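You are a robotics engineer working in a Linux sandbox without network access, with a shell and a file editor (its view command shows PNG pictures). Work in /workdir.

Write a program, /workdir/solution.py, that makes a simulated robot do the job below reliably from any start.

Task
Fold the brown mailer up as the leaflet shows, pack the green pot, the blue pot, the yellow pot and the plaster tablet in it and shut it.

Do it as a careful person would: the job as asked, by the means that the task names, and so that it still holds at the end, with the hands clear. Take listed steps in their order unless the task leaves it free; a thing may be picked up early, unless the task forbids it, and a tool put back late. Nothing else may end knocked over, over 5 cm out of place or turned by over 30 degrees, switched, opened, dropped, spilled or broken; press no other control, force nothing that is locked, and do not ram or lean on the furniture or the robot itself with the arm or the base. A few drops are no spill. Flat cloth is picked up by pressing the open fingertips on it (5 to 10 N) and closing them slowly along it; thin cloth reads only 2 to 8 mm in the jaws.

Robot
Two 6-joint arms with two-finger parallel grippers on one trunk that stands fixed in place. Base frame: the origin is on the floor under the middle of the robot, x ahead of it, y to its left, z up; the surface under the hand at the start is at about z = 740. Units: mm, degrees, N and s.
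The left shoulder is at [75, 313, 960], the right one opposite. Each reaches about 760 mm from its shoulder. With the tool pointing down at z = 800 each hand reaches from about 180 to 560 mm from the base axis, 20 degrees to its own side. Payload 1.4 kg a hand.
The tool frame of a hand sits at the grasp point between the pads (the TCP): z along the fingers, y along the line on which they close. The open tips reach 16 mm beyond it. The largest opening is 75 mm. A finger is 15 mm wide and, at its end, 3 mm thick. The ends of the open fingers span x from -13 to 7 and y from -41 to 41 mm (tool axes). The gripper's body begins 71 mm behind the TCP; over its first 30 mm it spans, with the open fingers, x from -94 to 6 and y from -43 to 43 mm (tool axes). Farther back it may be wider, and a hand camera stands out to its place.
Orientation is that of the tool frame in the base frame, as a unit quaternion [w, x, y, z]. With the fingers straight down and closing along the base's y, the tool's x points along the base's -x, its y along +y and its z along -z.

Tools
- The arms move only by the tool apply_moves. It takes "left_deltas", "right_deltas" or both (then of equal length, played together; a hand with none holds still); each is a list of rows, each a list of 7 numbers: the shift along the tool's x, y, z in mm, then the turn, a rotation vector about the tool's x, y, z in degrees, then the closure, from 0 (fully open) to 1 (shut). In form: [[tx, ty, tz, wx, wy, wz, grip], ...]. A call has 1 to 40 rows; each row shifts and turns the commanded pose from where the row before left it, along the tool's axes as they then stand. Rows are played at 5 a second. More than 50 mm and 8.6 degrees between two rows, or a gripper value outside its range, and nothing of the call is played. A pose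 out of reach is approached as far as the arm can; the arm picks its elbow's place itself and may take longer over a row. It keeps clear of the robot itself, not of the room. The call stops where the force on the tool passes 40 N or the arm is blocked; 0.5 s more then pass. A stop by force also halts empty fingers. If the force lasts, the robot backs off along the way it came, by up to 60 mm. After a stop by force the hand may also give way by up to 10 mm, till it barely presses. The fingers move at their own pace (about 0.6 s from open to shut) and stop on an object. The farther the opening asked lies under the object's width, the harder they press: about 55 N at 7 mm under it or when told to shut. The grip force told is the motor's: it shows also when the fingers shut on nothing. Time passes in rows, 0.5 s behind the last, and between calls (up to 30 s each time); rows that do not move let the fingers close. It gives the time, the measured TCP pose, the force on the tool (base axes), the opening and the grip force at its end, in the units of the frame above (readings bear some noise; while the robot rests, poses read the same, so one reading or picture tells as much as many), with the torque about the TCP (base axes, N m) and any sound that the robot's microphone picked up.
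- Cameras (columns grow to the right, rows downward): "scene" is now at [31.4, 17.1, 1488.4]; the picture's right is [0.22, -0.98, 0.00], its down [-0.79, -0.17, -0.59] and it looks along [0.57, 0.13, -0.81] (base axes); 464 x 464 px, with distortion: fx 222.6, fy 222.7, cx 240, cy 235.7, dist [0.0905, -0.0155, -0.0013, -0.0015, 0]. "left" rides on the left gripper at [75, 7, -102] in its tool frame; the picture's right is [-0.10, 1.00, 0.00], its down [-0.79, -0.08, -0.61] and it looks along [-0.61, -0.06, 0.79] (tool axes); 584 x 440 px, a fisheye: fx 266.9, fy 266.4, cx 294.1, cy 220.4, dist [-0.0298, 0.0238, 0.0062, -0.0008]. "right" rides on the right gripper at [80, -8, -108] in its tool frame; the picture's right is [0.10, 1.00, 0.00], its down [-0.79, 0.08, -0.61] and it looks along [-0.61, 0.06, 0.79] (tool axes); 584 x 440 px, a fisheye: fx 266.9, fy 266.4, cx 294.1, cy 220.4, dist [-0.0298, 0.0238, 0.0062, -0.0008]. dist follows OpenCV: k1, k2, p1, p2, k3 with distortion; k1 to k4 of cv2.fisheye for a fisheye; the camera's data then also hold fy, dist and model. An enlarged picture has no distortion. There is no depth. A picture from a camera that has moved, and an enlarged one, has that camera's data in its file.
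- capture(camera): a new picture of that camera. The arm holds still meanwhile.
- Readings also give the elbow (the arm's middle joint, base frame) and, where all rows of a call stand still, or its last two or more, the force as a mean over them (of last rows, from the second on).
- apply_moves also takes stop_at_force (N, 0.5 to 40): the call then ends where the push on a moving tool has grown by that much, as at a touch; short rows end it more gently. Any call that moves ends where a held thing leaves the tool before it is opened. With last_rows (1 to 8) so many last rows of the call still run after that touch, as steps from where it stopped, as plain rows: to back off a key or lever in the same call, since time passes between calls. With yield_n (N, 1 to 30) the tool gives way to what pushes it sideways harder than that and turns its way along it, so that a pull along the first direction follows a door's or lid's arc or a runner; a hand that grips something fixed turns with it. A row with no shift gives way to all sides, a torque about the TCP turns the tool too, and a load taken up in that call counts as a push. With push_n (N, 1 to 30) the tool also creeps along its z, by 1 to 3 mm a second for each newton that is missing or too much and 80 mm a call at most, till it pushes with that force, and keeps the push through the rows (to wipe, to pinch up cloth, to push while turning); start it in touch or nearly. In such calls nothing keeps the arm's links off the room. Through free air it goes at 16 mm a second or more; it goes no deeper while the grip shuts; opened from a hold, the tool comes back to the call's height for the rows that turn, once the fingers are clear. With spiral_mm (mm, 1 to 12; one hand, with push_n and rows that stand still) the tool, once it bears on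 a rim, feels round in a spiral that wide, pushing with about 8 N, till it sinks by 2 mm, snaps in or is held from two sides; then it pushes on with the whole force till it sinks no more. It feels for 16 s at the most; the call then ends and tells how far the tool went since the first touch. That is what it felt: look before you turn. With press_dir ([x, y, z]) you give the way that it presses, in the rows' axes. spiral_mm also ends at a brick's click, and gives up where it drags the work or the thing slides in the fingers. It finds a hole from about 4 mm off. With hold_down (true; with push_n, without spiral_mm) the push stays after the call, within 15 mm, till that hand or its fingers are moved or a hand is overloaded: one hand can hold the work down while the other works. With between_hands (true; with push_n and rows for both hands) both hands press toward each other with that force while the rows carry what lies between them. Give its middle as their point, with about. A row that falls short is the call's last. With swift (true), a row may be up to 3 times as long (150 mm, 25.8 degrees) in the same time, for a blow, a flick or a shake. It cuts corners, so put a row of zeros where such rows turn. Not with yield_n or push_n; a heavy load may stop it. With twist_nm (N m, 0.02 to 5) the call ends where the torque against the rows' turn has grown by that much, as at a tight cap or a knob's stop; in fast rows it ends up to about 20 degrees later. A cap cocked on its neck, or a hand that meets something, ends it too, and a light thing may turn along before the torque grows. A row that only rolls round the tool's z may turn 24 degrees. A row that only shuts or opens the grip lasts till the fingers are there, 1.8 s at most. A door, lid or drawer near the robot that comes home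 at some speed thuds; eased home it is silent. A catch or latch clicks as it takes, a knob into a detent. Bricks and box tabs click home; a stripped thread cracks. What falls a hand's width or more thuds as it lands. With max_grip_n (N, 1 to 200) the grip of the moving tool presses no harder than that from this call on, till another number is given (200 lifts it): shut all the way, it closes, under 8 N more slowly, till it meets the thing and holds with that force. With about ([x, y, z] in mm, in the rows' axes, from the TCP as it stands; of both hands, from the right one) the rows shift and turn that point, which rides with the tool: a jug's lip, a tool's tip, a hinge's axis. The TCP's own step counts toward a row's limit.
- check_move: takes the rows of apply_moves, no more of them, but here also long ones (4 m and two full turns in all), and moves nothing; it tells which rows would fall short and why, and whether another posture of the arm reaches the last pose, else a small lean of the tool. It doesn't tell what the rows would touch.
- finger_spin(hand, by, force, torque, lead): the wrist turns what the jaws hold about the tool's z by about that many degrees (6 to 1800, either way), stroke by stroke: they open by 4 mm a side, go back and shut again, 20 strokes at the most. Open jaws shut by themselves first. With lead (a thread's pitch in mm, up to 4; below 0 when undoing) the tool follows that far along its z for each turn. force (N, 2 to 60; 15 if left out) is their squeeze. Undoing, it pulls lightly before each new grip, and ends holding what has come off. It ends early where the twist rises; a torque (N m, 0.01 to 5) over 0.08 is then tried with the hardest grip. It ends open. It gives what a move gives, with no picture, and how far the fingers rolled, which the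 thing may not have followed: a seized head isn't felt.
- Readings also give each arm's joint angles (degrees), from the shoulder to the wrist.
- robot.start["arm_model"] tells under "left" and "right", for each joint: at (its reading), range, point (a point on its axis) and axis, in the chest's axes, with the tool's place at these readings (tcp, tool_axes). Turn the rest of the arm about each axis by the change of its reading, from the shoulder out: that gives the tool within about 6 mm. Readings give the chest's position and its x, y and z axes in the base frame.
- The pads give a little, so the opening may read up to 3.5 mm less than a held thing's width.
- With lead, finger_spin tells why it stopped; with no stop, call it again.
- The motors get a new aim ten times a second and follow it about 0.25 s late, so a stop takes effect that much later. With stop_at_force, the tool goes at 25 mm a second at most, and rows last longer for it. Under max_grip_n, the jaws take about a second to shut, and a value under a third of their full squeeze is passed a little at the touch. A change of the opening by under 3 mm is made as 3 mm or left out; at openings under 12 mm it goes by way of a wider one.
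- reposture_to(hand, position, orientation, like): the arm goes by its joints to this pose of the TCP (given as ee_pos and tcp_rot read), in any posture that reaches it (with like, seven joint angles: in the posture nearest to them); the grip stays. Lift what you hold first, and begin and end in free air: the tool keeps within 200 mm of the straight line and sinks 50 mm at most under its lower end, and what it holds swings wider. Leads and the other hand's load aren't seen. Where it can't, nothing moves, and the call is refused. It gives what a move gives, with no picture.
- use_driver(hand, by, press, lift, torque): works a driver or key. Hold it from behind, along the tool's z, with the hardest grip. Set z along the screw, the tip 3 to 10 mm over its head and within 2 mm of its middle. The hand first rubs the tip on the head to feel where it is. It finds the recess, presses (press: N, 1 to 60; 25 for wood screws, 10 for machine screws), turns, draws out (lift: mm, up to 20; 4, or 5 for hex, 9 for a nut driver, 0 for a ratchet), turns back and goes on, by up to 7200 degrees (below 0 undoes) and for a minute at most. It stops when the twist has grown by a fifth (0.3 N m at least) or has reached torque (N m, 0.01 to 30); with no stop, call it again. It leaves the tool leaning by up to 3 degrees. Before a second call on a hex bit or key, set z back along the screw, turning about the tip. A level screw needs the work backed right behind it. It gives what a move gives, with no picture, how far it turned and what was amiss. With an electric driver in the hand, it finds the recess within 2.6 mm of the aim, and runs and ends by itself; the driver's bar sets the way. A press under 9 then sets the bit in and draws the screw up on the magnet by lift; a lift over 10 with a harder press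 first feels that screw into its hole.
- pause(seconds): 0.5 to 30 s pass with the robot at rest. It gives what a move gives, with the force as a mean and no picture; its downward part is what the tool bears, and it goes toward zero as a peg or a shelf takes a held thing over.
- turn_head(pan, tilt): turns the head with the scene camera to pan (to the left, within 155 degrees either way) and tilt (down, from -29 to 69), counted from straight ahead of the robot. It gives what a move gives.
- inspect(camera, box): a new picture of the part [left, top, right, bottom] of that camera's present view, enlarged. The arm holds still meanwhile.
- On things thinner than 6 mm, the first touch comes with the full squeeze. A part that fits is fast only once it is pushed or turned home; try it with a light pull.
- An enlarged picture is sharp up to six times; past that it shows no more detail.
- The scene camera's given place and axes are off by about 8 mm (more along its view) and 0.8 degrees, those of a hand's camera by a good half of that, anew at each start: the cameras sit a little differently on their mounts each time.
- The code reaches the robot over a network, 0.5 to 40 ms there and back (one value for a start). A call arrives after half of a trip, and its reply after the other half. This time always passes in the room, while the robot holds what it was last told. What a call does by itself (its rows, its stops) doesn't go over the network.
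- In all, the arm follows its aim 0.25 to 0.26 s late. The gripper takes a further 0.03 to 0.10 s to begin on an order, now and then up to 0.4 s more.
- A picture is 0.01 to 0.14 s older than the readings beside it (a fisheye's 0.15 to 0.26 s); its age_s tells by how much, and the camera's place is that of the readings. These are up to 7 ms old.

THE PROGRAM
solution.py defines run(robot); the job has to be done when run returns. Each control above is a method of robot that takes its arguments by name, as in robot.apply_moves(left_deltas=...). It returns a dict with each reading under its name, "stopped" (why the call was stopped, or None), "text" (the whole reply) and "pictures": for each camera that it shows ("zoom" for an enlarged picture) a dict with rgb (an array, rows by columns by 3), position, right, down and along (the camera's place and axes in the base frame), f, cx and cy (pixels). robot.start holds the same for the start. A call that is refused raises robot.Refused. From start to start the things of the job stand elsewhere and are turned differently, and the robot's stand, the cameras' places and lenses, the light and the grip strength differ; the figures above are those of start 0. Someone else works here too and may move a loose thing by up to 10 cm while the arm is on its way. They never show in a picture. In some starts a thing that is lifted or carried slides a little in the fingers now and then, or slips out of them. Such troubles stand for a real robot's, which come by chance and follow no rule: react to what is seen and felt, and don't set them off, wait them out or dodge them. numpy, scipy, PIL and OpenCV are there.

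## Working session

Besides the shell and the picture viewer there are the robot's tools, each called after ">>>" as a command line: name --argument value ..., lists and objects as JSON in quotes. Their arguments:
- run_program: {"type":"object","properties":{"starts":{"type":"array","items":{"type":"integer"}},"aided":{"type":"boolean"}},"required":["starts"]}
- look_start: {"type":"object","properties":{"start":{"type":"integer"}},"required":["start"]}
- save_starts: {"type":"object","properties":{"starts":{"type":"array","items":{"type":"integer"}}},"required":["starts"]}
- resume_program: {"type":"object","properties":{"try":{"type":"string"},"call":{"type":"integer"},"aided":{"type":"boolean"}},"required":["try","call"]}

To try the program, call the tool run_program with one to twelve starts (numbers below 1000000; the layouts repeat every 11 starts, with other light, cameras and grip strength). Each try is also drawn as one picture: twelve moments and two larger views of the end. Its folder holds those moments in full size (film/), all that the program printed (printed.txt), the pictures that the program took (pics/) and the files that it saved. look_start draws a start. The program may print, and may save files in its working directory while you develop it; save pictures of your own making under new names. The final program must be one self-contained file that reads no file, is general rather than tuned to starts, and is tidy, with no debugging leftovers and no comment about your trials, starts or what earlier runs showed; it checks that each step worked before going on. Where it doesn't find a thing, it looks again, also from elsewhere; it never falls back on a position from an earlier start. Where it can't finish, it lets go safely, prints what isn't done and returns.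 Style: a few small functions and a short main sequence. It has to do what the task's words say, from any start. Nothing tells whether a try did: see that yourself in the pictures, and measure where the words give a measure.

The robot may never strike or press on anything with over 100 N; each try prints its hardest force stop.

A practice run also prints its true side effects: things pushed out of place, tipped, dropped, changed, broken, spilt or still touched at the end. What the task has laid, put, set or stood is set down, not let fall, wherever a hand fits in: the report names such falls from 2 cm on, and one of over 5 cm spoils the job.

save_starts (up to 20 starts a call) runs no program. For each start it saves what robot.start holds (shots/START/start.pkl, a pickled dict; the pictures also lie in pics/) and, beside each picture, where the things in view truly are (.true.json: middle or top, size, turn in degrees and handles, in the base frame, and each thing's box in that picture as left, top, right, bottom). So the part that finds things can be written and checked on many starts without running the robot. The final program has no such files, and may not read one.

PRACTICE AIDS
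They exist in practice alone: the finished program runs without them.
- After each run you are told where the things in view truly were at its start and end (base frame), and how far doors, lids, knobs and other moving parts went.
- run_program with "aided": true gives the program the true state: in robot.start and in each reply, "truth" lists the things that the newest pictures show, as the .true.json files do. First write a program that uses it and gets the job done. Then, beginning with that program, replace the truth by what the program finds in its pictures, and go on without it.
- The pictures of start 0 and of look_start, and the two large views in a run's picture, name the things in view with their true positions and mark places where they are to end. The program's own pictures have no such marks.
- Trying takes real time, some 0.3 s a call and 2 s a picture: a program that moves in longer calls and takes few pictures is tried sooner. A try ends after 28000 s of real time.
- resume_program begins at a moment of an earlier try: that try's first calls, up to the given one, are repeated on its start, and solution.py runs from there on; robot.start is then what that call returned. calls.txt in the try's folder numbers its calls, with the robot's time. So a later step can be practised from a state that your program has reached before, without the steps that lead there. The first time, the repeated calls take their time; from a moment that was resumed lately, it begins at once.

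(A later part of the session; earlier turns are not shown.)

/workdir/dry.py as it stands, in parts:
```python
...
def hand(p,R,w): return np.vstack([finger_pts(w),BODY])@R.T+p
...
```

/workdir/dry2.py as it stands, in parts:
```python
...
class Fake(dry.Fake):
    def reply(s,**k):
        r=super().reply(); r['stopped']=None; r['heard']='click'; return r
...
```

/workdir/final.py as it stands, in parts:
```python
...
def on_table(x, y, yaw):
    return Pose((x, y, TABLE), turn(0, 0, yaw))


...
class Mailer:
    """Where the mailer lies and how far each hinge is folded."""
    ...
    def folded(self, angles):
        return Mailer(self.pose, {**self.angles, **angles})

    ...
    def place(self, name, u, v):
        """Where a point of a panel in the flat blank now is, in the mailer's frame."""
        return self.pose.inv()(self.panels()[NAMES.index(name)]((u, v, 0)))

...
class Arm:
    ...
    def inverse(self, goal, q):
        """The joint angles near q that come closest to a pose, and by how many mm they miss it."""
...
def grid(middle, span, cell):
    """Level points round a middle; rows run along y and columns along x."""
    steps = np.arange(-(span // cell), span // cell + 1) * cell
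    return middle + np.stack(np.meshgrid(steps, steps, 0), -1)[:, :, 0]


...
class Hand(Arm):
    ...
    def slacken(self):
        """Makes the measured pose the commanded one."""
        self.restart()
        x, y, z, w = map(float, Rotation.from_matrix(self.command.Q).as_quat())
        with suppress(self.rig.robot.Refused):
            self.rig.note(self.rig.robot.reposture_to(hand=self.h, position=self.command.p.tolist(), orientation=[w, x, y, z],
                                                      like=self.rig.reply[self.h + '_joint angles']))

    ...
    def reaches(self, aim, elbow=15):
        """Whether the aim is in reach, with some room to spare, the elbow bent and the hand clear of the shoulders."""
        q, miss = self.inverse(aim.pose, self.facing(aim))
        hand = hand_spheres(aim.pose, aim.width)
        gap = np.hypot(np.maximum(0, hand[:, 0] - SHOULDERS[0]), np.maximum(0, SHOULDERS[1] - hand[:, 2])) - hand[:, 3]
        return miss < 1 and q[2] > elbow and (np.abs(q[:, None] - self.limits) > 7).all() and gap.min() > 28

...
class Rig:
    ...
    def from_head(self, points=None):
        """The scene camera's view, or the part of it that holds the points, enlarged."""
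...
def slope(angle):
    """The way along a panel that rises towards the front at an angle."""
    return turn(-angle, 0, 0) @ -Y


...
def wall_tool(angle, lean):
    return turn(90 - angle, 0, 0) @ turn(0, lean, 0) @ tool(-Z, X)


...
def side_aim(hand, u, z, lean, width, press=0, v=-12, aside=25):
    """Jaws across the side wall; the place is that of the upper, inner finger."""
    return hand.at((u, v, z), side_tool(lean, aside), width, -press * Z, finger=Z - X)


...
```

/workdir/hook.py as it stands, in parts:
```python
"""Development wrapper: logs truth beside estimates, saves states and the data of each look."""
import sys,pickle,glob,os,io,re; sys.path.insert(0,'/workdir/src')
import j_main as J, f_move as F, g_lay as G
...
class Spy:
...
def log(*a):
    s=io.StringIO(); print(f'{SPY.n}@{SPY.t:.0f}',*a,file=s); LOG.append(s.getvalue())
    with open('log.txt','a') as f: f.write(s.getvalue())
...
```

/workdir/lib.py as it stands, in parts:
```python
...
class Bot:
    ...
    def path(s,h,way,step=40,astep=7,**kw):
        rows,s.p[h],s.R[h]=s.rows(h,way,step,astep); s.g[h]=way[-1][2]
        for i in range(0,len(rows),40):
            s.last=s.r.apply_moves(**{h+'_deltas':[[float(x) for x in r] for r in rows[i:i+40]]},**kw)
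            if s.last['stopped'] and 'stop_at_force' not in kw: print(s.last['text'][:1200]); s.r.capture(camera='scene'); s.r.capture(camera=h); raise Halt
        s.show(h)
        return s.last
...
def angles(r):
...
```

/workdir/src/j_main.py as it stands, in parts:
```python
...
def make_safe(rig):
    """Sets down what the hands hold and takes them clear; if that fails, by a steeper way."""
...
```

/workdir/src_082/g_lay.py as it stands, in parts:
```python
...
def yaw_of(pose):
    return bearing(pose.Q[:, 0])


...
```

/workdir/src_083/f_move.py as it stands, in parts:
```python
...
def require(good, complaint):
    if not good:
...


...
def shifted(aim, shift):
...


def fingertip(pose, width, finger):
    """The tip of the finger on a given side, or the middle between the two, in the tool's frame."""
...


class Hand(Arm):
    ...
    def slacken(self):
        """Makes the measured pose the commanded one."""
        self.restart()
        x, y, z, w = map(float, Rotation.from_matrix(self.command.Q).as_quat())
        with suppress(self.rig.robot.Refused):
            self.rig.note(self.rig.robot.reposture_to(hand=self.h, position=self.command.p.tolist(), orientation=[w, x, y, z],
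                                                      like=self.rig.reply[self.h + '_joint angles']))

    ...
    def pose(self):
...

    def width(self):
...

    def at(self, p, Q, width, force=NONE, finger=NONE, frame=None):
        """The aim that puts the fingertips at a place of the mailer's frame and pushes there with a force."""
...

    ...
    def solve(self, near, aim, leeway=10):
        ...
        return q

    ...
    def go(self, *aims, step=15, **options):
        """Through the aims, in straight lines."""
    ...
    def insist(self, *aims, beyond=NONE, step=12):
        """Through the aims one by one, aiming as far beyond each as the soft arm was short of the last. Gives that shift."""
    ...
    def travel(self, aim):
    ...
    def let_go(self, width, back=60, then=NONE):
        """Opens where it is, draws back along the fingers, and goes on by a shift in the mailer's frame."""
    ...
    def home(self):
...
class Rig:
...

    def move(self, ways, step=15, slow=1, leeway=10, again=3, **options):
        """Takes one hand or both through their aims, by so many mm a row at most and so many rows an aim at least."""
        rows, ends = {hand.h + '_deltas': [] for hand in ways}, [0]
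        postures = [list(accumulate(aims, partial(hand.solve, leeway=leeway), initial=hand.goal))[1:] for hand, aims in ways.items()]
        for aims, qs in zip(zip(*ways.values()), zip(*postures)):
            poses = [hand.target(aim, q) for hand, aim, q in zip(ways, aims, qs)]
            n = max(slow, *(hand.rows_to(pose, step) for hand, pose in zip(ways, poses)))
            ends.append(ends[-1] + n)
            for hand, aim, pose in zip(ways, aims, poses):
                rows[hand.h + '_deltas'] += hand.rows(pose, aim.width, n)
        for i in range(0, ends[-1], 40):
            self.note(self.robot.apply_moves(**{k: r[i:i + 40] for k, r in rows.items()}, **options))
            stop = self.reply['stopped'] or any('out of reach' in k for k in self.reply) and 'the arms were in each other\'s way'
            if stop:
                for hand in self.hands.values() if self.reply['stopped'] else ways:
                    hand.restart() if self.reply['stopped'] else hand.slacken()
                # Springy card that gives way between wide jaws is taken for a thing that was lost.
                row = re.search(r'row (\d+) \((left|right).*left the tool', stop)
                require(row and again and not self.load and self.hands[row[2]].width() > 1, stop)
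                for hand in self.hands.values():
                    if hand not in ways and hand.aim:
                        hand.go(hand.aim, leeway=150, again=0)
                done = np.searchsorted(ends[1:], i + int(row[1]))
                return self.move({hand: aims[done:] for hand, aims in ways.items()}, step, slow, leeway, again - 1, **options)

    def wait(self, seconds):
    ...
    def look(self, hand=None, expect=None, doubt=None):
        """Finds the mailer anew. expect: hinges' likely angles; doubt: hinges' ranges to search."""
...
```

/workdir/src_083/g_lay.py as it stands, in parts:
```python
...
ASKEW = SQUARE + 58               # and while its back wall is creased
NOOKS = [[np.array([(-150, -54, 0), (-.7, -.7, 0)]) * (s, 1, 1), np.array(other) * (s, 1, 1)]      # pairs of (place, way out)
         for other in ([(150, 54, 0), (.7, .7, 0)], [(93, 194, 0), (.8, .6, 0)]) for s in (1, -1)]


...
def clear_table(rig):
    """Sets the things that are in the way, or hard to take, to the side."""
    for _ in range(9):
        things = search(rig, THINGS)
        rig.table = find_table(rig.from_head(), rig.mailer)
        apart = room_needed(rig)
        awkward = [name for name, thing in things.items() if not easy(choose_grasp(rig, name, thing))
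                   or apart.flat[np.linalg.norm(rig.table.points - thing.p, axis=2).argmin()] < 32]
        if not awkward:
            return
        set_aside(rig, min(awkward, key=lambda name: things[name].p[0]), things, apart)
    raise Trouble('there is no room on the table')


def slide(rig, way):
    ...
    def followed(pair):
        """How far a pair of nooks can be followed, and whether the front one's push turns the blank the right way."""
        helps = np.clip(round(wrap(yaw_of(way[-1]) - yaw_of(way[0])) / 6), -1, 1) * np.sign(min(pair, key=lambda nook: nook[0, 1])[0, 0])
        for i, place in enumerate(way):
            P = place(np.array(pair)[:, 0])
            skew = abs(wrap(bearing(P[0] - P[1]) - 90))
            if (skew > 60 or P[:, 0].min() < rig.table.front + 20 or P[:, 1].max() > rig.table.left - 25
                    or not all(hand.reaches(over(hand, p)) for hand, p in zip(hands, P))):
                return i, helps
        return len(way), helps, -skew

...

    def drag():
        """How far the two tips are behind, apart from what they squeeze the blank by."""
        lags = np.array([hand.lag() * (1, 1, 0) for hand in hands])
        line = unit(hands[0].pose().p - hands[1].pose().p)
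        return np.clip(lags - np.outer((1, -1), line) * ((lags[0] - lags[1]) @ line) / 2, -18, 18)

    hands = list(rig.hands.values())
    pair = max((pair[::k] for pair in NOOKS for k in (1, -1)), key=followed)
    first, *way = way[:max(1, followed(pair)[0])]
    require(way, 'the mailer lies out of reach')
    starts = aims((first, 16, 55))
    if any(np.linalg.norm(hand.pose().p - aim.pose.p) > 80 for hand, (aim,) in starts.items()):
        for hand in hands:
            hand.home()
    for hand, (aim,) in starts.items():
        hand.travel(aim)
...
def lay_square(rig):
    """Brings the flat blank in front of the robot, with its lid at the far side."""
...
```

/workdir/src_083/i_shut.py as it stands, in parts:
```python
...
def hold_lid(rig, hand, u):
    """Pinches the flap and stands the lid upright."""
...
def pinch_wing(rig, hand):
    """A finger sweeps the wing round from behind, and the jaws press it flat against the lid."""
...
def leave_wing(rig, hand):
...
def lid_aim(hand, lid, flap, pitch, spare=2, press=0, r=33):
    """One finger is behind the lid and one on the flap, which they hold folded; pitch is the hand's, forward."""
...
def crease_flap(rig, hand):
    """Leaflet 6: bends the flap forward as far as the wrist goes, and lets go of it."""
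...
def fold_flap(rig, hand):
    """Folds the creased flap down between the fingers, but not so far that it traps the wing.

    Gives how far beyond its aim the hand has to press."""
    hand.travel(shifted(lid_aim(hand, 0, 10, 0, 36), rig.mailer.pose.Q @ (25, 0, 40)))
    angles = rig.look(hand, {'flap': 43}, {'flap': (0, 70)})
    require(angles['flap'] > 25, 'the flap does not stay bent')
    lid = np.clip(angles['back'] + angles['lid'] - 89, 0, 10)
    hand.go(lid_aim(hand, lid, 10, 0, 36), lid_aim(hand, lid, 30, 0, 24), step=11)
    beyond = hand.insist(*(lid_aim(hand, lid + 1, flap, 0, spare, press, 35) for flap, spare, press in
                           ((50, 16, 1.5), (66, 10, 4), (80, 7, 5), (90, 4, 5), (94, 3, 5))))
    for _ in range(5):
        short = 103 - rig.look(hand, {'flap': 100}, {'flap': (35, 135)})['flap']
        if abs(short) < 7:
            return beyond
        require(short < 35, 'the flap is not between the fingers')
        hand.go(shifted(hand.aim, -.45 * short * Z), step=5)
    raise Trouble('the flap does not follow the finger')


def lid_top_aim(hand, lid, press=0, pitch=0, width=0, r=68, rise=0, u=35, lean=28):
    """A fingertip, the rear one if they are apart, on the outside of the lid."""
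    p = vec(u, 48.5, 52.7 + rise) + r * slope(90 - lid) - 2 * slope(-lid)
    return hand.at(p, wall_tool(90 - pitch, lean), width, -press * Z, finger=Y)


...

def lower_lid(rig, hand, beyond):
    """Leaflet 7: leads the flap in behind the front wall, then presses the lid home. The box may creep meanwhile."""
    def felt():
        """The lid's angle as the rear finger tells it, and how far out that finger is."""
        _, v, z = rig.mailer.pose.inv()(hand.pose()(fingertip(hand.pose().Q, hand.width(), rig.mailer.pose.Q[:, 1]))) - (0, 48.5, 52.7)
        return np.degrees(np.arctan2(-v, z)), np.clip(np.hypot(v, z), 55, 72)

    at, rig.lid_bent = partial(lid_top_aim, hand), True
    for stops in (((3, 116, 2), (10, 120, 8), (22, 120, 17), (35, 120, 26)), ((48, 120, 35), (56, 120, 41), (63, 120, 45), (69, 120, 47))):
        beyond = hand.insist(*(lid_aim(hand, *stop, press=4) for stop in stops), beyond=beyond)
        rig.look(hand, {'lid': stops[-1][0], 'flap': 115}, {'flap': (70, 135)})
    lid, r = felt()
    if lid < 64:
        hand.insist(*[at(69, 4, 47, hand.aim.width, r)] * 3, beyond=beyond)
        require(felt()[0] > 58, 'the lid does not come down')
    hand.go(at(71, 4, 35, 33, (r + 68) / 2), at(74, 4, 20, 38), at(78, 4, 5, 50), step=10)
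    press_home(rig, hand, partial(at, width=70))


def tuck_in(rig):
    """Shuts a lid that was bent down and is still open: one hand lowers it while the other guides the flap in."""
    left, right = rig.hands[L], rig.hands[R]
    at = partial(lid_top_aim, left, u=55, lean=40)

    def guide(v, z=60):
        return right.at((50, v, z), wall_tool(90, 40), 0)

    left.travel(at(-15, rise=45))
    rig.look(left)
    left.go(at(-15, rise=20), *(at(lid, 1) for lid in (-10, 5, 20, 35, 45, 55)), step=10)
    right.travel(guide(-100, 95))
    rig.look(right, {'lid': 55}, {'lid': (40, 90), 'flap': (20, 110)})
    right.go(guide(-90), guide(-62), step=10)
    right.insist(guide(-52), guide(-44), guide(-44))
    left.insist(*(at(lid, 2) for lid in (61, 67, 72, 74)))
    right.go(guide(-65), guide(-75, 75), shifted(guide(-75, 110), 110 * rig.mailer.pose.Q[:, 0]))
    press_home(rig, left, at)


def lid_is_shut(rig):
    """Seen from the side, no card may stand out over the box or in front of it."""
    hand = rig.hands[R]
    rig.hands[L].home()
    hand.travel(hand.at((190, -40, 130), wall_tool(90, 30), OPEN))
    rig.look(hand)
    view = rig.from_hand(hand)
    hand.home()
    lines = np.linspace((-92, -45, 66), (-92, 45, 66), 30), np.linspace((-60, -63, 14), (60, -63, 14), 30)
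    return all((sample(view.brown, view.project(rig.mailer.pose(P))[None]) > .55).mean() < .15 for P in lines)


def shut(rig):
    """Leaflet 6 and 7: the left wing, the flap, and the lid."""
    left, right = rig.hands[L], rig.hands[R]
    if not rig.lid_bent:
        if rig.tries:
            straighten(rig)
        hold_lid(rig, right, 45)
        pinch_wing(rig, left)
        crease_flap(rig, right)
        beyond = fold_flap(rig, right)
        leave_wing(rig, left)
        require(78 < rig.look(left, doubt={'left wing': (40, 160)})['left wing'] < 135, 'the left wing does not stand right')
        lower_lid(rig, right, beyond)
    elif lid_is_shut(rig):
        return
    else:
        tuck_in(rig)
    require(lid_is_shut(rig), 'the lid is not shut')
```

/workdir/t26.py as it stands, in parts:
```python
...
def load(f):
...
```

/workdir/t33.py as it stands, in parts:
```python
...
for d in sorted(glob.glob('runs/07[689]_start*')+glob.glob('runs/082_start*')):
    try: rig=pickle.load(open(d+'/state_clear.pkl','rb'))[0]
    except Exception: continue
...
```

```bash
cd /workdir && python3 - <<'E'
import re
def sub(f,a,b):
    s=open(f).read(); assert s.count(a)==1,(f,a,s.count(a)); open(f,'w').write(s.replace(a,b))
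f='src/g_lay.py'
sub(f,'''NOOKS = [[np.array([(-150, -54, 0), (-.7, -.7, 0)]) * (s, 1, 1), np.array(other) * (s, 1, 1)]      # pairs of (place, way out)
         for other in ([(150, 54, 0), (.7, .7, 0)], [(93, 194, 0), (.8, .6, 0)]) for s in (1, -1)]
''','''NOOKS = np.array([[(-150, -54, 0), (-.7, -.7, 0)], [(150, 54, 0), (.7, .7, 0)],      # in the blank's outline: place, way out
                  [(93, 194, 0), (.8, .6, 0)], [(1, -92, 0), (0, -1.3, 0)]])
NOOK_PAIRS = [NOOKS[[*pair]] * (s, 1, 1) for pair in ((0, 1), (0, 2), (3, 2)) for s in (1, -1)]
''')
sub(f,'for pair in NOOKS for k','for pair in NOOK_PAIRS for k')
sub(f,"P = place(np.array(pair)[:, 0])","P = place(pair[:, 0])")
sub(f,"(skew > 60 or P[:, 0].min() < rig.table.front + 20 or","(skew > 60 + 5 * rig.tries or P[:, 0].min() < rig.table.front + 25 - 5 * rig.tries or")
sub(f,''' or P[:, 1].max() > rig.table.left - 25
                    or not all(''','''
                    or P[:, 1].max() > rig.table.left - 25 or not all(''')
f='src/f_move.py'
sub(f,'leeway=10, again=3,','leeway=10, again=6,')
sub(f,'''                done = np.searchsorted(ends[1:], i + int(row[1]))
                return self.move({hand: aims[done:] for hand, aims in ways.items()}, step, slow, leeway, again - 1, **options)
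''','''                done, wider = np.searchsorted(ends[1:], i + int(row[1])), 3 * (again < 5)
                rest = {hand: [aim._replace(width=aim.width + wider * (aim.width > 12)) for aim in aims[done:]] for hand, aims in ways.items()}
                return self.move(rest, step, slow, leeway, again - 1, **options)
''')
f='src/i_shut.py'
sub(f,'''    for _ in range(5):
        short = 103 - rig.look(hand, {'flap': 100}, {'flap': (35, 135)})['flap']
        if abs(short) < 7:
            return beyond
        require(short < 35, 'the flap is not between the fingers')
        hand.go(shifted(hand.aim, -.45 * short * Z), step=5)
''','''    for _ in range(9):
        short = 107 - rig.look(hand, {'flap': 103}, {'flap': (35, 135)})['flap']
        if abs(short) < 5.5:
            return beyond * Z
        require(short < 38, 'the flap is not between the fingers')
        hand.go(shifted(hand.aim, -np.clip(.6 * short, -8, 3.5) * Z), step=5)
''')
s=open(f).read()
a=s.index('def lid_top_aim'); 
s=s[:a]+'''def lower_lid(rig, hand, beyond):
    """Leaflet 7: leads the flap in behind the front wall, then presses the lid home. The box may creep meanwhile."""
    def felt():
        """The lid's angle as the rear finger tells it, and how far out that finger is."""
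        _, v, z = rig.mailer.pose.inv()(hand.pose()(fingertip(hand.pose().Q, hand.width(), rig.mailer.pose.Q[:, 1]))) - (0, 48.5, 52.7)
        return np.degrees(np.arctan2(-v, z)), np.clip(np.hypot(v, z), 55, 72)

    def on_top(lid, press=0, pitch=0, width=70, r=68, rise=0):
        """The rear finger is on the outside of the lid."""
        p = vec(35, 48.5, 52.7 + rise) + r * slope(90 - lid) - 2 * slope(-lid)
        return hand.at(p, wall_tool(90 - pitch, 28), width, -press * Z, finger=Y)

    rig.lid_bent = True
    for stops in (((3, 116, 2), (10, 120, 8), (22, 120, 17), (35, 120, 26)), ((48, 120, 35), (56, 120, 41), (63, 120, 45), (69, 120, 47))):
        beyond = hand.insist(*(lid_aim(hand, *stop, press=4) for stop in stops), beyond=beyond)
        rig.look(hand, {'lid': stops[-1][0], 'flap': 115}, {'flap': (70, 135)})
    lid, r = felt()
    if lid < 64:
        hand.insist(*[on_top(69, 4, 47, hand.aim.width, r)] * 3, beyond=beyond)
        require(felt()[0] > 58, 'the lid does not come down')
    hand.go(on_top(71, 4, 35, 33, (r + 68) / 2), on_top(74, 4, 20, 38), on_top(78, 4, 5, 50), step=10)
    hand.go(on_top(85, 5), on_top(92, 7), on_top(93, 10), step=6)
    rig.wait(5)
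    hand.go(*(on_top(90, rise=rise) for rise in (0, 30, 100)))
    rig.mailer.angles.update({'lid': 91, 'flap': 90, 'left wing': 95, 'right wing': 95})


def reopen(rig):
    """Bends a lid that has not stayed shut upright again, by a finger under its flap, while the other hand holds the tray down."""
    left, right = rig.hands[L], rig.hands[R]

    def bear(z, press=0):
        return left.at((101, -30, z), wall_tool(90, 35), 14, -press * Z)

    def under(angle, u=74):
        _, v, z = vec(0, 48.5, 52.7) + 108 * slope(90 - angle)
        return side_aim(right, u, z, 50, 0, v=v, aside=0)

    left.travel(shifted(bear(105), -40 * rig.mailer.pose.Q[:, 0]))
    rig.look(left, {'lid': 52, 'flap': 50})
    left.go(bear(68), bear(56), bear(51, 10))
    right.travel(under(85, 160))
    right.go(under(85, 110), *map(under, range(85, -26, -10)), step=12)
    rig.wait(3)
    right.go(under(0), under(25), under(40), under(45, 160))
    left.let_go(30, 100)
    rig.lid_bent = rig.look(right, {'lid': 10, 'flap': 50}, {'lid': (-15, 60), 'flap': (10, 90)})['lid'] > 25
    require(not rig.lid_bent, 'the lid does not open again')


'''+s[s.index('def lid_is_shut'):s.index('def shut(')]+'''def shut(rig):
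    """Leaflet 6 and 7: the left wing, the flap, and the lid."""
    left, right = rig.hands[L], rig.hands[R]
    if rig.lid_bent:
        if lid_is_shut(rig):
            return
        reopen(rig)
    if rig.tries:
        (straighten if rig.mailer.angles['right wing'] > 80 else partial(fold_wing, h=R))(rig)
    hold_lid(rig, right, 45)
    pinch_wing(rig, left)
    crease_flap(rig, right)
    beyond = fold_flap(rig, right)
    leave_wing(rig, left)
    require(78 < rig.look(left, doubt={'left wing': (40, 160)})['left wing'] < 135, 'the left wing does not stand right')
    lower_lid(rig, right, beyond)
    require(lid_is_shut(rig), 'the lid is not shut')
'''
open(f,'w').write(s)
E
cat > t36.py <<'E'
import pickle,sys,glob
sys.path.insert(0,'/workdir'); import hook
from hook import *
import g_lay as G
# ideal slides: which pairs get chosen
class Stop(Exception): pass
for d in sorted(glob.glob('runs/083_start*'),key=lambda d:int(d.split('start')[1])%11):
    rig,n,name=pickle.load(open(d+'/state_clear.pkl','rb'))
    out=[]
    def mv(ways,*a,**o):
        for h,aims in ways.items(): h.aim=aims[-1]; h.goal=h.solve(h.goal,aims[-1],150); h.command=aims[-1].pose; rig.reply[h.h+'_joint angles']=np.insert(h.goal-h.error,2,0).tolist()
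        f=sys._getframe(1)
        if f.f_code.co_name=='slide' and len(next(iter(ways.values())))==7: out.append(str(f.f_locals['pair'][:,0,:2].astype(int).tolist()).replace(' ',''))
    rig.move=mv; rig.look=lambda *a,**k:out.append('(%d,%d,%d)'%(*rig.mailer.pose.p[:2],yaw_of(rig.mailer.pose)))
    if d.endswith('51') and sys.argv[1:]: rig.mailer=Mailer(on_table(460,63,166))
    try: lay_square(rig)
    except Trouble as e: out.append(str(e))
    print(int(d.split('start')[1])%11,*out)
E
python3 t36.py; python3 t36.py x | grep '^7'
```

```text
0 (412,60,-94) [[-150,-54],[150,54]] (400,40,-105)
1 (436,115,-81) [[-150,-54],[150,54]] (435,47,-105)
2 (436,55,-70) [[-150,-54],[150,54]] (400,40,-105)
3 (543,139,93) [[150,-54],[-150,54]] (490,90,168) [[1,-92],[93,194]] (433,46,-105)
4 (489,75,-117) [[1,-92],[93,194]] (488,57,-105)
5 (446,-48,-93) [[-150,-54],[150,54]] (445,24,-105)
6 (402,-27,-117) [[-150,54],[150,-54]] (400,15,-105)
7 (472,64,136) [[-1,-92],[-93,194]] (444,52,-138) [[1,-92],[93,194]] (428,20,-105)
8 (358,104,-125) [[1,-92],[93,194]] (400,40,-105)
9 (364,143,-71) [[-150,54],[150,-54]] (400,40,-105)
10 (554,-7,61) [[93,194],[1,-92]] (402,-20,-38) [[-150,54],[150,-54]] (400,15,-105)
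7 (460,63,166) [[-1,-92],[-93,194]] (450,54,-142) [[1,-92],[93,194]] (428,20,-105)
```

```bash
cd /workdir && sed -n '508,516p' runs/083_start47/calls.txt | cut -c1-100; cat > main_reopen.py <<'E'
import sys; sys.path.insert(0,'/workdir')
import hook,traceback
from hook import *
def shots(rig):
    try: rig.from_head(grid(rig.mailer.pose.p,220,220).reshape(-1,3))
    except Exception: pass
def run(robot):
    rig,n,name=pickle.load(open('/workdir/runs/083_start47/state_wing.pkl','rb'))
    hook.SPY=rig.robot=Spy(robot,512); rig.reply=robot.start; J.print=lambda *a:log('PRINT',str(a)[:200])
    for h in rig.hands.values(): h.slacken(); h.aim=None
    rig.mailer=Mailer(on_table(443,36,-79),rig.mailer.angles).folded({'lid':91,'flap':90,'left wing':95}); rig.lid_bent=True
    rig.tries=1; make_safe(rig)
    try: shut(rig); print('all done')
    except Trouble as e: log('TROUBLE',e); print(e); shots(rig)
E
cp main_reopen.py solution.py; cat > t37.py <<'E'
import pickle,sys,glob
sys.path.insert(0,'/workdir'); import hook
from hook import *
rig,n,name=pickle.load(open('runs/083_start47/state_wing.pkl','rb'))
for place in ((443,36,-79),(388,30,-91),(380,-38,-93),(412,33,-89)):
    rig.mailer=Mailer(on_table(*place),rig.mailer.angles); out=[]
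    def mv(ways,*a,**o):
        for h,aims in ways.items():
            for aim in aims:
                q,miss=h.inverse(aim.pose,h.goal); h.goal=q; h.aim=aim; h.command=aim.pose
            out.append(f'{h.h[0]}{np.round(q).astype(int).tolist()} m{miss:.0f} {h.reaches(aim)}'); rig.reply[h.h+'_joint angles']=np.insert(h.goal-h.error,2,0).tolist()
    rig.move=mv; rig.look=lambda *a,**k:{'lid':0}; rig.wait=lambda s:0
    reopen(rig); print(place,*out,sep='\n  ')
E
python3 t37.py
```

```text
508 874.8 s apply_moves
509 875.1 s capture
510 875.2 s inspect
511 875.7 s capture
512 880.1 s apply_moves
513 880.1 s inspect
514 880.8 s reposture_to
515 881.6 s reposture_to
516 881.6 s inspect
(443, 36, -79)
  l[12, 14, 120, 31, 58, -63] m0 True
  l[18, 23, 122, 16, 60, -56] m0 True
  r[5, 51, 86, 51, 40, -9] m0 True
  r[15, 73, 23, 77, 40, 8] m47 False
  r[6, 51, 69, 67, 40, -8] m0 True
  l[9, 10, 117, 40, 57, -66] m0 True
(388, 30, -91)
  l[11, 13, 120, 40, 56, -77] m0 True
  l[19, 21, 125, 23, 57, -69] m0 True
  r[6, 28, 128, 16, 40, 10] m0 True
  r[14, 46, 72, 45, 42, 22] m0 True
  r[5, 23, 115, 35, 40, 9] m0 True
  l[8, 10, 117, 48, 55, -81] m0 True
(380, -38, -93)
  l[23, 15, 118, 34, 57, -66] m0 True
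  l[29, 24, 120, 19, 59, -59] m0 True
  r[-7, 28, 128, 29, 40, -6] m0 True
  r[5, 42, 79, 49, 41, 13] m0 True
  r[-7, 23, 116, 46, 40, -6] m0 True
  l[20, 12, 115, 42, 57, -69] m0 True
(412, 33, -89)
  l[10, 16, 117, 40, 56, -76] m0 True
  l[17, 24, 120, 24, 57, -68] m0 True
  r[6, 34, 117, 23, 40, 7] m0 True
  r[14, 56, 54, 55, 42, 20] m0 True
  r[5, 30, 104, 41, 40, 6] m0 True
  l[7, 13, 113, 48, 55, -80] m0 True
```

```bash
cd /workdir && sed -i 's/return side_aim(right, u, z, 50, 0, v=v, aside=0)/return side_aim(right, u, z, 50, 0, v=v)/; s/\*map(under, range(85, -26, -10)), step=12)/*map(under, range(85, -26, -10)), step=12, leeway=40)/' src/i_shut.py && python3 t37.py | head -14
```

```text
(443, 36, -79)
  l[12, 14, 120, 31, 58, -63] m0 True
  l[18, 23, 122, 16, 60, -56] m0 True
  r[4, 31, 125, -6, 42, 18] m0 True
  r[16, 47, 75, 19, 49, 32] m0 True
  r[4, 26, 113, 11, 42, 19] m0 True
  l[9, 10, 117, 40, 57, -66] m0 True
(388, 30, -91)
  l[11, 13, 120, 40, 56, -77] m0 True
  l[19, 21, 125, 23, 57, -69] m0 True
  r[5, 26, 164, -62, 47, 38] m0 True
  r[17, 26, 111, -3, 58, 44] m0 True
  r[7, 3, 146, -11, 51, 35] m0 True
  l[8, 10, 117, 48, 55, -81] m0 True
```

>>> resume_program --try "083_start47" --call 512 --aided true

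```text
start 47: the program ran to its end; ended at 933 s after 23 calls; force stops 0; side effects: none; picture: runs/084_start47/film.png
truly, at the start (base frame, mm): brown mailer middle [546.0, 142.0, 741.0], turned 94.0 degrees; green pot middle [653.0, 343.0, 754.0], turned 71.0 degrees; brown mailer inside top [542.0, 141.0, 743.0], turned 94.0 degrees; blue pot middle [538.0, 375.0, 754.0], turned 69.0 degrees; yellow pot middle [485.0, -148.0, 754.0], turned -66.0 degrees; plaster tablet middle [590.0, -258.0, 750.0], turned 106.0 degrees; tall blue weir middle [550.0, -400.0, 784.0], turned -90.0 degrees; trap lid middle [438.0, -595.0, 753.0], turned -90.0 degrees; middle yellow weir middle [550.0, -440.0, 779.0], turned -90.0 degrees; low green weir middle [550.0, -360.0, 774.0], turned -90.0 degrees; brown mailer right lid wing middle [391.0, 241.0, 741.0], turned to 0.0 degrees (shut 90.0, open 0.0); brown mailer right back ear middle [465.0, 257.0, 741.0], turned to 0.0 degrees (shut 90.0, open 0.0); brown mailer right inner wall middle [533.0, 327.0, 741.0], turned to 0.0 degrees (shut 90.0, open 0.0); trap tank middle [620.0, -609.0, 792.0], turned -90.0 degrees; brown mailer right wall top middle [535.0, 299.0, 741.0], turned to 0.0 degrees (shut 90.0, open 0.0); brown mailer right outer wall middle [537.0, 270.0, 741.0], turned to -0.0 degrees (shut 90.0, open 0.0)
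truly, at the end (base frame, mm): brown mailer middle [484.0, 61.0, 741.0], turned -53.0 degrees; green pot middle [524.0, 22.0, 757.0], turned 19.0 degrees; brown mailer inside top [487.0, 63.0, 743.0], turned -53.0 degrees; blue pot middle [492.0, 47.0, 757.0], turned 6.0 degrees; yellow pot middle [467.0, 74.0, 757.0], turned 36.0 degrees; plaster tablet middle [451.0, 104.0, 753.0], turned -145.0 degrees; brown mailer left lid wing middle [433.0, 134.0, 817.0], turned to 98.5 degrees (shut 90.0, open 0.0); brown mailer left wall top middle [423.0, 140.0, 793.0], turned to 81.6 degrees (shut 90.0, open 0.0); brown mailer left outer wall middle [421.0, 143.0, 767.0], turned to 89.5 degrees (shut 90.0, open 0.0); brown mailer left inner wall middle [426.0, 137.0, 769.0], turned to 97.5 degrees (shut 90.0, open 0.0); brown mailer left front ear middle [401.0, 123.0, 765.0], turned to 89.4 degrees (shut 90.0, open 0.0); brown mailer right lid wing middle [542.0, -9.0, 817.0], turned to 94.8 degrees (shut 90.0, open 0.0); brown mailer tuck flap middle [456.0, 39.0, 866.0], turned to 44.0 degrees (shut 90.0, open 0.0); brown mailer right wall top middle [545.0, -19.0, 793.0], turned to 81.2 degrees (shut 90.0, open 0.0); brown mailer right outer wall middle [547.0, -22.0, 767.0], turned to 89.5 degrees (shut 90.0, open 0.0); brown mailer right inner wall middle [542.0, -16.0, 769.0], turned to 97.9 degrees (shut 90.0, open 0.0)
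truly, parts that move: brown mailer right lid wing turns from 90 (shut) to 0 (open) degrees: 0 at the start, -1.1 to 164.2 on the way, 94.8 at the end; brown mailer right back ear turns from 90 (shut) to 0 (open) degrees: 0 at the start, 0 to 172 on the way, 89.4 at the end; brown mailer right inner wall turns from 90 (shut) to 0 (open) degrees: 0 at the start, 0 to 105.9 on the way, 97.9 at the end; brown mailer right wall top turns from 90 (shut) to 0 (open) degrees: 0 at the start, 0 to 98.3 on the way, 81.2 at the end; brown mailer right outer wall turns from 90 (shut) to 0 (open) degrees: -0 at the start, -0 to 92.1 on the way, 89.5 at the end; brown mailer tuck flap turns from 90 (shut) to 0 (open) degrees: -0 at the start, -1.2 to 102.5 on the way, 44 at the end; brown mailer back wall turns from 90 (shut) to 0 (open) degrees: -0 at the start, -0 to 140.1 on the way, 89.5 at the end; brown mailer lid turns from 90 (shut) to 0 (open) degrees: -0 at the start, -0 to 86.4 on the way, 31.9 at the end
the lid does not open again
```

```bash
cd /workdir && sed -E 's/ [LR](fe|be|out|top|in)[0-9]+(\?|\/[0-9]+)?//g' runs/084_start47/log.txt | cut -c1-130; python3 -c "
import pickle,sys; sys.path.insert(0,'/workdir'); import hook
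"
```

```text
517@887   . lid_is_shut 210 r [190 -40 130] off [0 4 0] w75.0 F 6 F91 B91 lid52 flap44 Rwing95
519@887 look lid_is_shut r q0.75 [441  36 -79] err [ 0.9 -1.   0.3] F87/91 B93 lid88/52 flap90/44 Lwing95? Rwing95
521@892   . lid_is_shut 213 r [ 399 -231  201] off [0 0 2] w75.0 F 5 Lwing99
521@892 SHUT? False
522@898   . reopen 194 l [141 -30 105] off [ 0  0 -2] w14.3 F 2 
524@898 look reopen l q0.74 [440  36 -79] err [-0.9 -1.6  0.2] F90 B94 lid48/52 flap49/44 Lwing92/99 Rwing96?
525@901   . reopen 196 l [101 -30  51] off [ 5 -3  0] w14.2 F 16 
526@905   . reopen 197 r [160 -59  62] off [ 0 -1 -1] w0.0 F 3 
527@912   . reopen 198 r [ 74  94 151] off [ 2 -1 -5] w0.0 F 9 lid28 flap38
529@919   . reopen 200 r [160 -28 129] off [-3 -1 -1] w0.0 F 9 lid32
530@922   . reopen 201 l [181 -50 110] off [0 0 1] w30.2 F 3 flap44
534@922 look reopen r q0.64* [488  60 -54] err [ 6.9  0.6 -0.6] F88? B95? lid26? flap33/44 Lwing87/98 Rwing90/95
534@922 TROUBLE the lid does not open again
```

View /workdir/runs/084_start47/film.png

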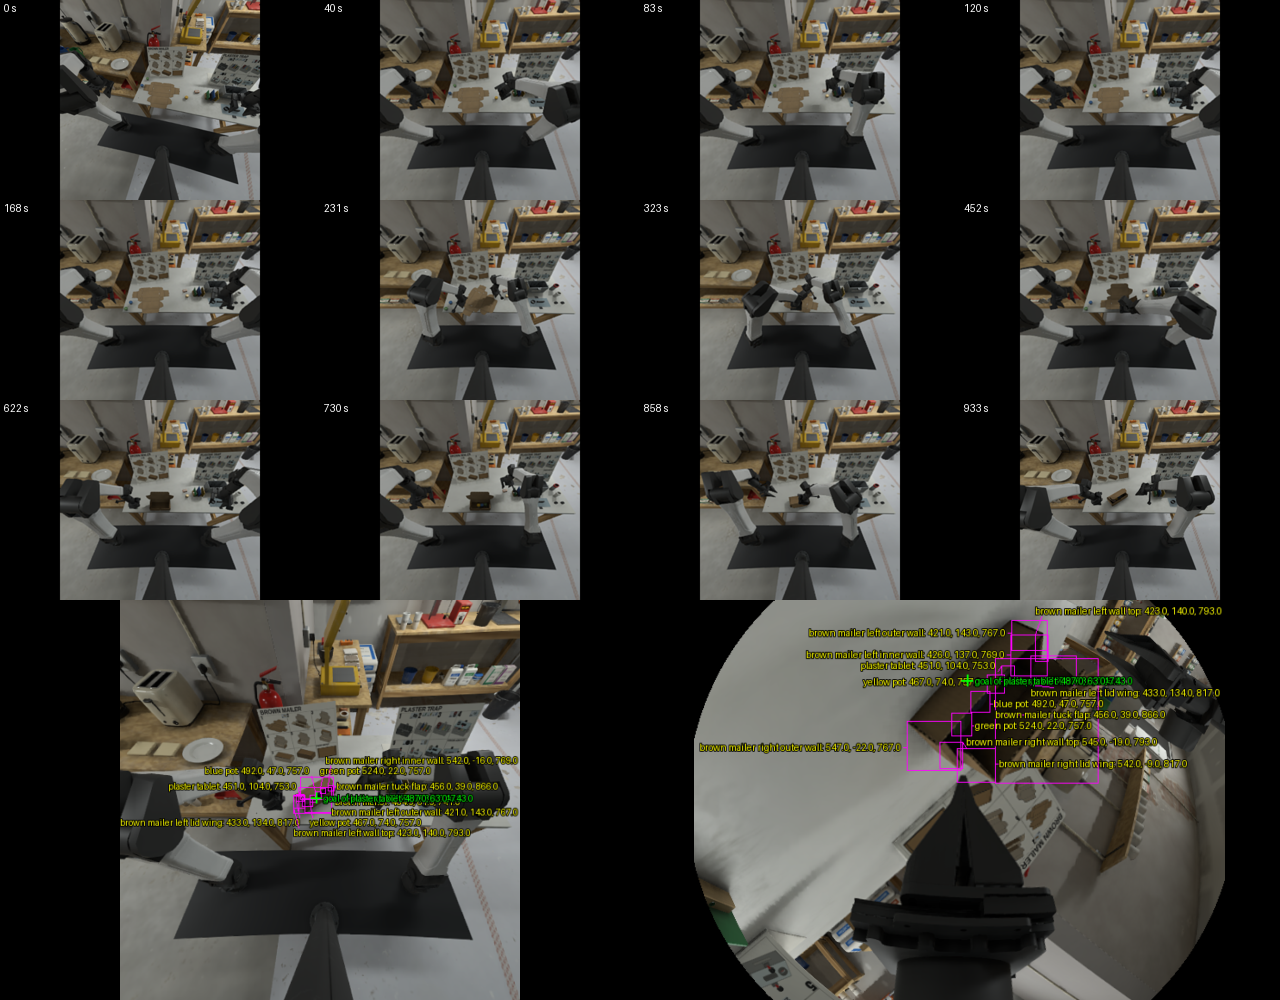

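```bash
cd /workdir && python3 - <<'E'
def sub(f,a,b):
    s=open(f).read(); assert s.count(a)==1,(f,a,s.count(a)); open(f,'w').write(s.replace(a,b))
f='src/i_shut.py'
sub(f,"return left.at((101, -30, z), wall_tool(90, 35), 14, -press * Z)","return left.at((99, -2, z), wall_tool(90, 50), 66, -press * Z)")
sub(f,"bear(51, 10))","bear(51, 16))")
sub(f,"left.let_go(30, 100)","left.let_go(66, 100)")
E
python3 t37.py | head -14
```

```text
(443, 36, -79)
  l[3, 19, 119, 25, 42, -68] m0 True
  l[10, 28, 122, 7, 44, -59] m0 True
  r[4, 31, 125, -6, 42, 18] m0 True
  r[16, 47, 75, 19, 49, 32] m0 True
  r[4, 26, 113, 11, 42, 19] m0 True
  l[-3, 18, 118, 35, 41, -78] m0 True
(388, 30, -91)
  l[4, 21, 115, 41, 40, -86] m0 True
  l[10, 28, 121, 20, 41, -76] m0 True
  r[5, 26, 164, -62, 47, 38] m0 True
  r[17, 26, 111, -3, 58, 44] m0 True
  r[7, 3, 146, -11, 51, 35] m0 True
  l[-3, 22, 112, 51, 40, -96] m0 True
```

>>> resume_program --try "083_start47" --call 512 --aided true

```text
start 47: the program ran to its end; ended at 1037 s after 96 calls; force stops 0; side effects: none; picture: runs/085_start47/film.png
truly, at the start (base frame, mm): brown mailer middle [546.0, 142.0, 741.0], turned 94.0 degrees; green pot middle [653.0, 343.0, 754.0], turned 71.0 degrees; brown mailer inside top [542.0, 141.0, 743.0], turned 94.0 degrees; blue pot middle [538.0, 375.0, 754.0], turned 69.0 degrees; yellow pot middle [485.0, -148.0, 754.0], turned -66.0 degrees; plaster tablet middle [590.0, -258.0, 750.0], turned 106.0 degrees; tall blue weir middle [550.0, -400.0, 784.0], turned -90.0 degrees; trap lid middle [438.0, -595.0, 753.0], turned -90.0 degrees; middle yellow weir middle [550.0, -440.0, 779.0], turned -90.0 degrees; low green weir middle [550.0, -360.0, 774.0],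 turned -90.0 degrees; brown mailer right lid wing middle [391.0, 241.0, 741.0], turned to 0.0 degrees (shut 90.0, open 0.0); brown mailer right back ear middle [465.0, 257.0, 741.0], turned to 0.0 degrees (shut 90.0, open 0.0); brown mailer right inner wall middle [533.0, 327.0, 741.0], turned to 0.0 degrees (shut 90.0, open 0.0); trap tank middle [620.0, -609.0, 792.0], turned -90.0 degrees; brown mailer right wall top middle [535.0, 299.0, 741.0], turned to 0.0 degrees (shut 90.0, open 0.0); brown mailer right outer wall middle [537.0, 270.0, 741.0], turned to -0.0 degrees (shut 90.0, open 0.0)
truly, at the end (base frame, mm): brown mailer middle [462.0, 55.0, 741.0], turned -68.0 degrees; green pot middle [485.0, 1.0, 757.0], turned -2.0 degrees; brown mailer inside top [466.0, 57.0, 743.0], turned -68.0 degrees; blue pot middle [465.0, 36.0, 757.0], turned -12.0 degrees; yellow pot middle [450.0, 71.0, 757.0], turned 21.0 degrees; plaster tablet middle [441.0, 107.0, 753.0], turned -160.0 degrees; tall blue weir middle [550.0, -400.0, 784.0], turned -90.0 degrees; middle yellow weir middle [550.0, -440.0, 779.0], turned -90.0 degrees; low green weir middle [550.0, -360.0, 774.0], turned -90.0 degrees; trap lid middle [438.0, -595.0, 753.0], turned -90.0 degrees; brown mailer left wall top middle [425.0, 148.0, 793.0], turned to 86.4 degrees (shut 90.0, open 0.0); brown mailer left lid wing middle [428.0, 137.0, 807.0], turned to 102.3 degrees (shut 90.0, open 0.0); brown mailer left outer wall middle [424.0, 151.0, 767.0], turned to 89.5 degrees (shut 90.0, open 0.0); brown mailer left front ear middle [399.0, 138.0, 765.0], turned to 89.4 degrees (shut 90.0, open 0.0); brown mailer left inner wall middle [426.0, 145.0, 768.0], turned to 92.8 degrees (shut 90.0,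 open 0.0); brown mailer tuck flap middle [416.0, 36.0, 847.0], turned to 41.1 degrees (shut 90.0, open 0.0)
truly, parts that move: brown mailer right lid wing turns from 90 (shut) to 0 (open) degrees: 0 at the start, 0 to 94.9 on the way, 94.7 at the end; brown mailer right back ear turns from 90 (shut) to 0 (open) degrees: 0 at the start, 0 to 89.4 on the way, 89.4 at the end; brown mailer right inner wall turns from 90 (shut) to 0 (open) degrees: 0 at the start, 0 to 97.9 on the way, 97.7 at the end; brown mailer right wall top turns from 90 (shut) to 0 (open) degrees: 0 at the start, 0 to 81.4 on the way, 81.4 at the end; brown mailer right outer wall turns from 90 (shut) to 0 (open) degrees: -0 at the start, -0 to 89.5 on the way, 89.5 at the end; brown mailer left wall top turns from 90 (shut) to 0 (open) degrees: 81.6 at the start, 81.6 to 86.4 on the way, 86.4 at the end; brown mailer left lid wing turns from 90 (shut) to 0 (open) degrees: 98.6 at the start, 98.5 to 172 on the way, 102.3 at the end; brown mailer left outer wall turns from 90 (shut) to 0 (open) degrees: 89.5 at the start, 89.4 to 90.6 on the way, 89.5 at the end
the lid is not shut
```

```bash
cd /workdir && sed -E 's/ [LR](fe|be|out|top|in)[0-9]+(\?|\/[0-9]+)?//g; s/ +/ /g' runs/085_start47/log.txt | cut -c1-120 | head -90
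```

```text
517@887 . lid_is_shut 210 r [190 -40 130] off [0 4 1] w75.0 F 3 F91 lid52 flap44 Lwing99 Rwing95
519@887 look lid_is_shut r q0.75 [441 36 -79] err [ 0.7 -1.1 0.3] F88 B93 lid88/52 flap90/44 Lwing95/99 Rwing95
521@892 . lid_is_shut 213 r [ 399 -231 200] off [0 0 2] w75.0 F 5
521@892 SHUT? False
522@898 . reopen 194 l [139 -2 105] off [ 0 1 -1] w66.0 F 4 B91
524@898 look reopen l q0.66 [440 35 -79] err [-0.9 -2.2 0.2] F90 B93 lid50 flap44 Lwing96 Rwing96
525@902 . reopen 196 l [99 -2 51] off [ 4 -1 4] w66.0 F 24
526@906 . reopen 197 r [160 -59 62] off [ 1 -1 -1] w0.0 F 2 
527@913 . reopen 198 r [ 74 94 151] off [ 5 -6 -8] w0.0 F 12 B88 lid-29
529@920 . reopen 200 r [160 -28 129] off [-2 -1 -1] w0.0 F 6 lid-3
530@923 . reopen 201 l [179 -2 119] off [ 0 -1 2] w66.0 F 3 
532@923 look reopen r q0.73 [446 35 -79] err [ 3.3 -1.7 -0.7] F86? B90? lid-4 flap42 Lwing98 Rwing95
533@923 look straighten - q0.96 [445 36 -79] err [ 2.6 -0.1 -0.6] F86? B90? lid-4 flap43 Lwing95/98 Rwing96
534@923 look hold_front - q0.96 [445 36 -79] err [ 2.3 -0.2 -0.7] F86? B91? lid-5 flap44 Lwing95/98 Rwing97
535@931 . hold_front 64 l [ 75 -54 126] off [-1 -2 -2] w36.0 F 5 
537@931 look hold_front l q0.85 [441 34 -79] err [-0.9 -2.1 -0.6] F90 B90? flap42 Lwing96 Rwing98/95
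538@935 . hold_front 67 l [ 55 -50 23] off [ 0 -3 -2] w2.2 F 3
539@937 . hold_front 69 l [ 55 -51 23] off [ 1 -3 -3] w2.1 F 7 
540@937 look hold_front - q0.93 [440 33 -79] err [ 0.4 -2.3 -0.5] F85/89 B92 flap40? Lwing96 Rwing97
541@938 . straighten 15 l [ 61 -64 22] off [-2 4 0] w2.1 F 3 
542@939 . straighten 15 l [ 65 -79 22] off [-1 6 0] w2.1 F 5
543@940 . straighten 15 l [ 68 -91 23] off [0 3 0] w2.1 F 6 
544@940 . straighten 15 l [ 69 -95 23] off [ 0 4 -1] w2.1 F 3 
545@941 . straighten 15 l [ 68 -96 23] off [ 0 5 -1] w2.1 F 3 
546@942 . release 49 l [ 57 -51 21] off [0 2 0] w2.1 F 2 
547@945 . release 50 l [185 -53 126] off [ 1 -1 -2] w30.1 F 5 
548@950 . release 52 l [375 -98 200] off [-1 -2 -2] w74.6 F 3 
549@950 look straighten - q0.96 [388 29 -90] err [ 0. 0.8 -0.2] F87 B91 flap40/44 Lwing99? Rwing96
550@950 look hold_lid - q0.95 [388 30 -90] err [ 0. 1.4 -0.2] F86 B91 lid-4 flap40/44 Lwing99? Rwing96
551@954 . hold_lid 78 r [ 80 5 209] off [2 0 0] w41.8 F 4 
553@954 look hold_lid r q0.57 [393 30 -89] err [ 4.4 1.8 -0.2] F88 B91? lid-5 flap40/44 Lwing101 Rwing93
554@957 . hold_lid 80 r [ 45 43 160] off [1 2 0] w2.1 F 4 flap42
555@960 . hold_lid 82 r [ 45 50 164] off [ 0 2 -5] w2.0 F 8 lid-12 flap12
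556@960 look hold_lid - q0.92 [377 34 -90] err [0.5 3. 0.2] F88? B87 lid-3/-12 flap-0/12 Lwing102/98 Rwing95
557@964 . pinch_wing 93 l [195 72 140] off [ 1 -4 1] w44.5 F 6 
559@964 look pinch_wing l q0.83 [376 33 -90] err [-0.5 2.8 0.4] F87? B89 lid-5/-12 flap-1/12 Lwing101 Rwing96
560@966 . pinch_wing 95 l [121 67 98] off [ 1 -2 -5] w44.5 F 10
561@969 . pinch_wing 96 l [76 26 98] off [-5 9 6] w44.7 F 10 Lwing136
562@970 . pinch_wing 98 l [74 27 98] off [-5 10 4] w35.8 F 4 Lwing140
563@972 . pinch_wing 99 l [78 39 98] off [-6 7 4] w8.2 F 4 lid-8 flap6 Lwing172
565@974 . crease_flap 131 l [78 39 98] off [-5 4 4] w7.5 F 8 lid-5 flap11
566@978 . crease_flap 131 r [ 45 37 152] off [ 1 -1 0] w2.0 F 9 flap78 Lwing168
566@978 . crease_flap 131 r [ 45 37 152] off [ 1 -1 0] w2.0 F 9 
568@985 . crease_flap 133 r [ 85 -8 211] off [0 0 2] w22.0 F 6 lid-1 flap38
569@989 . fold_flap 140 r [ 60 45 220] off [ 1 -1 -2] w41.0 F 6 
571@989 look fold_flap r q0.72 [376 35 -90] err [ 2.1 1.1 -0.4] F89 B86/90 flap50/38 Lwing159/166 Rwing94
572@992 . fold_flap 144 r [ 35 34 177] off [ 0 2 -3] w41.0 F 9 lid1
573@993 . fold_flap 145 r [ 35 21 171] off [-1 3 0] w41.0 F 9 lid6 flap42
574@994 . fold_flap 145 r [ 35 14 163] off [-1 2 0] w40.9 F 9 flap64
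575@995 . fold_flap 145 r [ 36 11 155] off [-2 2 1] w41.0 F 5 lid8 flap80
576@996 . fold_flap 145 r [ 37 10 148] off [-2 4 5] w41.0 F 10 flap86
577@996 . fold_flap 145 r [ 37 8 142] off [-2 7 8] w41.0 F 10 flap91
579@996 look fold_flap r q0.93 [375 40 -91] err [1.2 4.1 0.2] F87? B94/90 lid2/8 flap89 Lwing159/167 Rwing89/95
580@998 . fold_flap 152 r [ 42 9 139] off [-2 6 6] w41.0 F 10 flap104 Lwing166
582@998 look fold_flap r q0.91 [374 41 -91] err [0.5 4.8 0.2] F87? B92 lid5/8 flap103 Lwing159/166 Rwing87/95
583@1002 . leave_wing 104 l [215 10 150] off [0 2 1] w45.2 F 6 B90 lid33 flap75 Lwing102
585@1002 look shut l q0.77 [401 33 -92] err [ 3.8 2.4 -0.5] F80/90 B107/90 lid7/33 flap100/75 Lwing100 Rwing88/95
586@1004 . lower_lid 170 r [ 35 13 125] off [ 7 -10 -8] w34.3 F 8 lid45 flap72
587@1005 . lower_lid 170 r [ 30 13 131] off [ 11 -12 -12] w34.1 F 9 flap67
588@1006 . lower_lid 170 r [ 25 2 126] off [ 14 -10 -17] w34.1 F 2 lid50
589@1007 . lower_lid 170 r [ 21 -12 117] off [ 15 -8 -17] w34.2 F 9 lid54
591@1007 look lower_lid r q0.82 [431 41 -78] err [ 1.5 2.5 -0.9] F76/90 B93 lid52 flap65 Lwing100 Rwing85/95
592@1010 . lower_lid 170 r [ 22 -19 100] off [ 10 -18 -20] w34.2 F 4 lid61
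593@1010 . lower_lid 170 r [ 25 -17 92] off [ 9 -20 -23] w34.2 F 4 lid68
594@1011 . lower_lid 170 r [ 26 -17 84] off [ 8 -21 -23] w34.2 F 5 lid72
595@1012 . lower_lid 170 r [ 28 -17 75] off [ 7 -21 -23] w34.2 F 6 lid77 flap64
597@1012 look lower_lid r q0.80 [452 51 -72] err [-0.1 -0.2 -0.3] F61/90 B91 lid77 flap68/64 Lwing100 Rwing86/95
598@1015 . lower_lid 176 r [ 35 -18 69] off [ 3 -7 -6] w50.3 F 8 lid85 flap50
599@1017 . lower_lid 177 r [ 35 -20 51] off [2 0 7] w70.2 F 15 flap37
601@1026 . lower_lid 179 r [ 35 -20 155] off [ 1 0 -3] w70.3 F 4 lid52 flap41
602@1029 . lid_is_shut 209 l [384 -40 198] off [-1 0 1] w75.0 F 3 
603@1032 . lid_is_shut 210 r [190 -40 130] off [0 3 6] w75.0 F 1 
605@1032 look lid_is_shut r q0.59 [460 53 -68] err [ 0.7 -0.1 0.1] F62/91 B93 lid91/52 flap85/41 Lwing95/102 Rwing95
607@1037 . lid_is_shut 213 r [ 357 -323 207] off [-3 -2 1] w75.0 F 3 
607@1037 SHUT? False
607@1037 TROUBLE the lid is not shut
```

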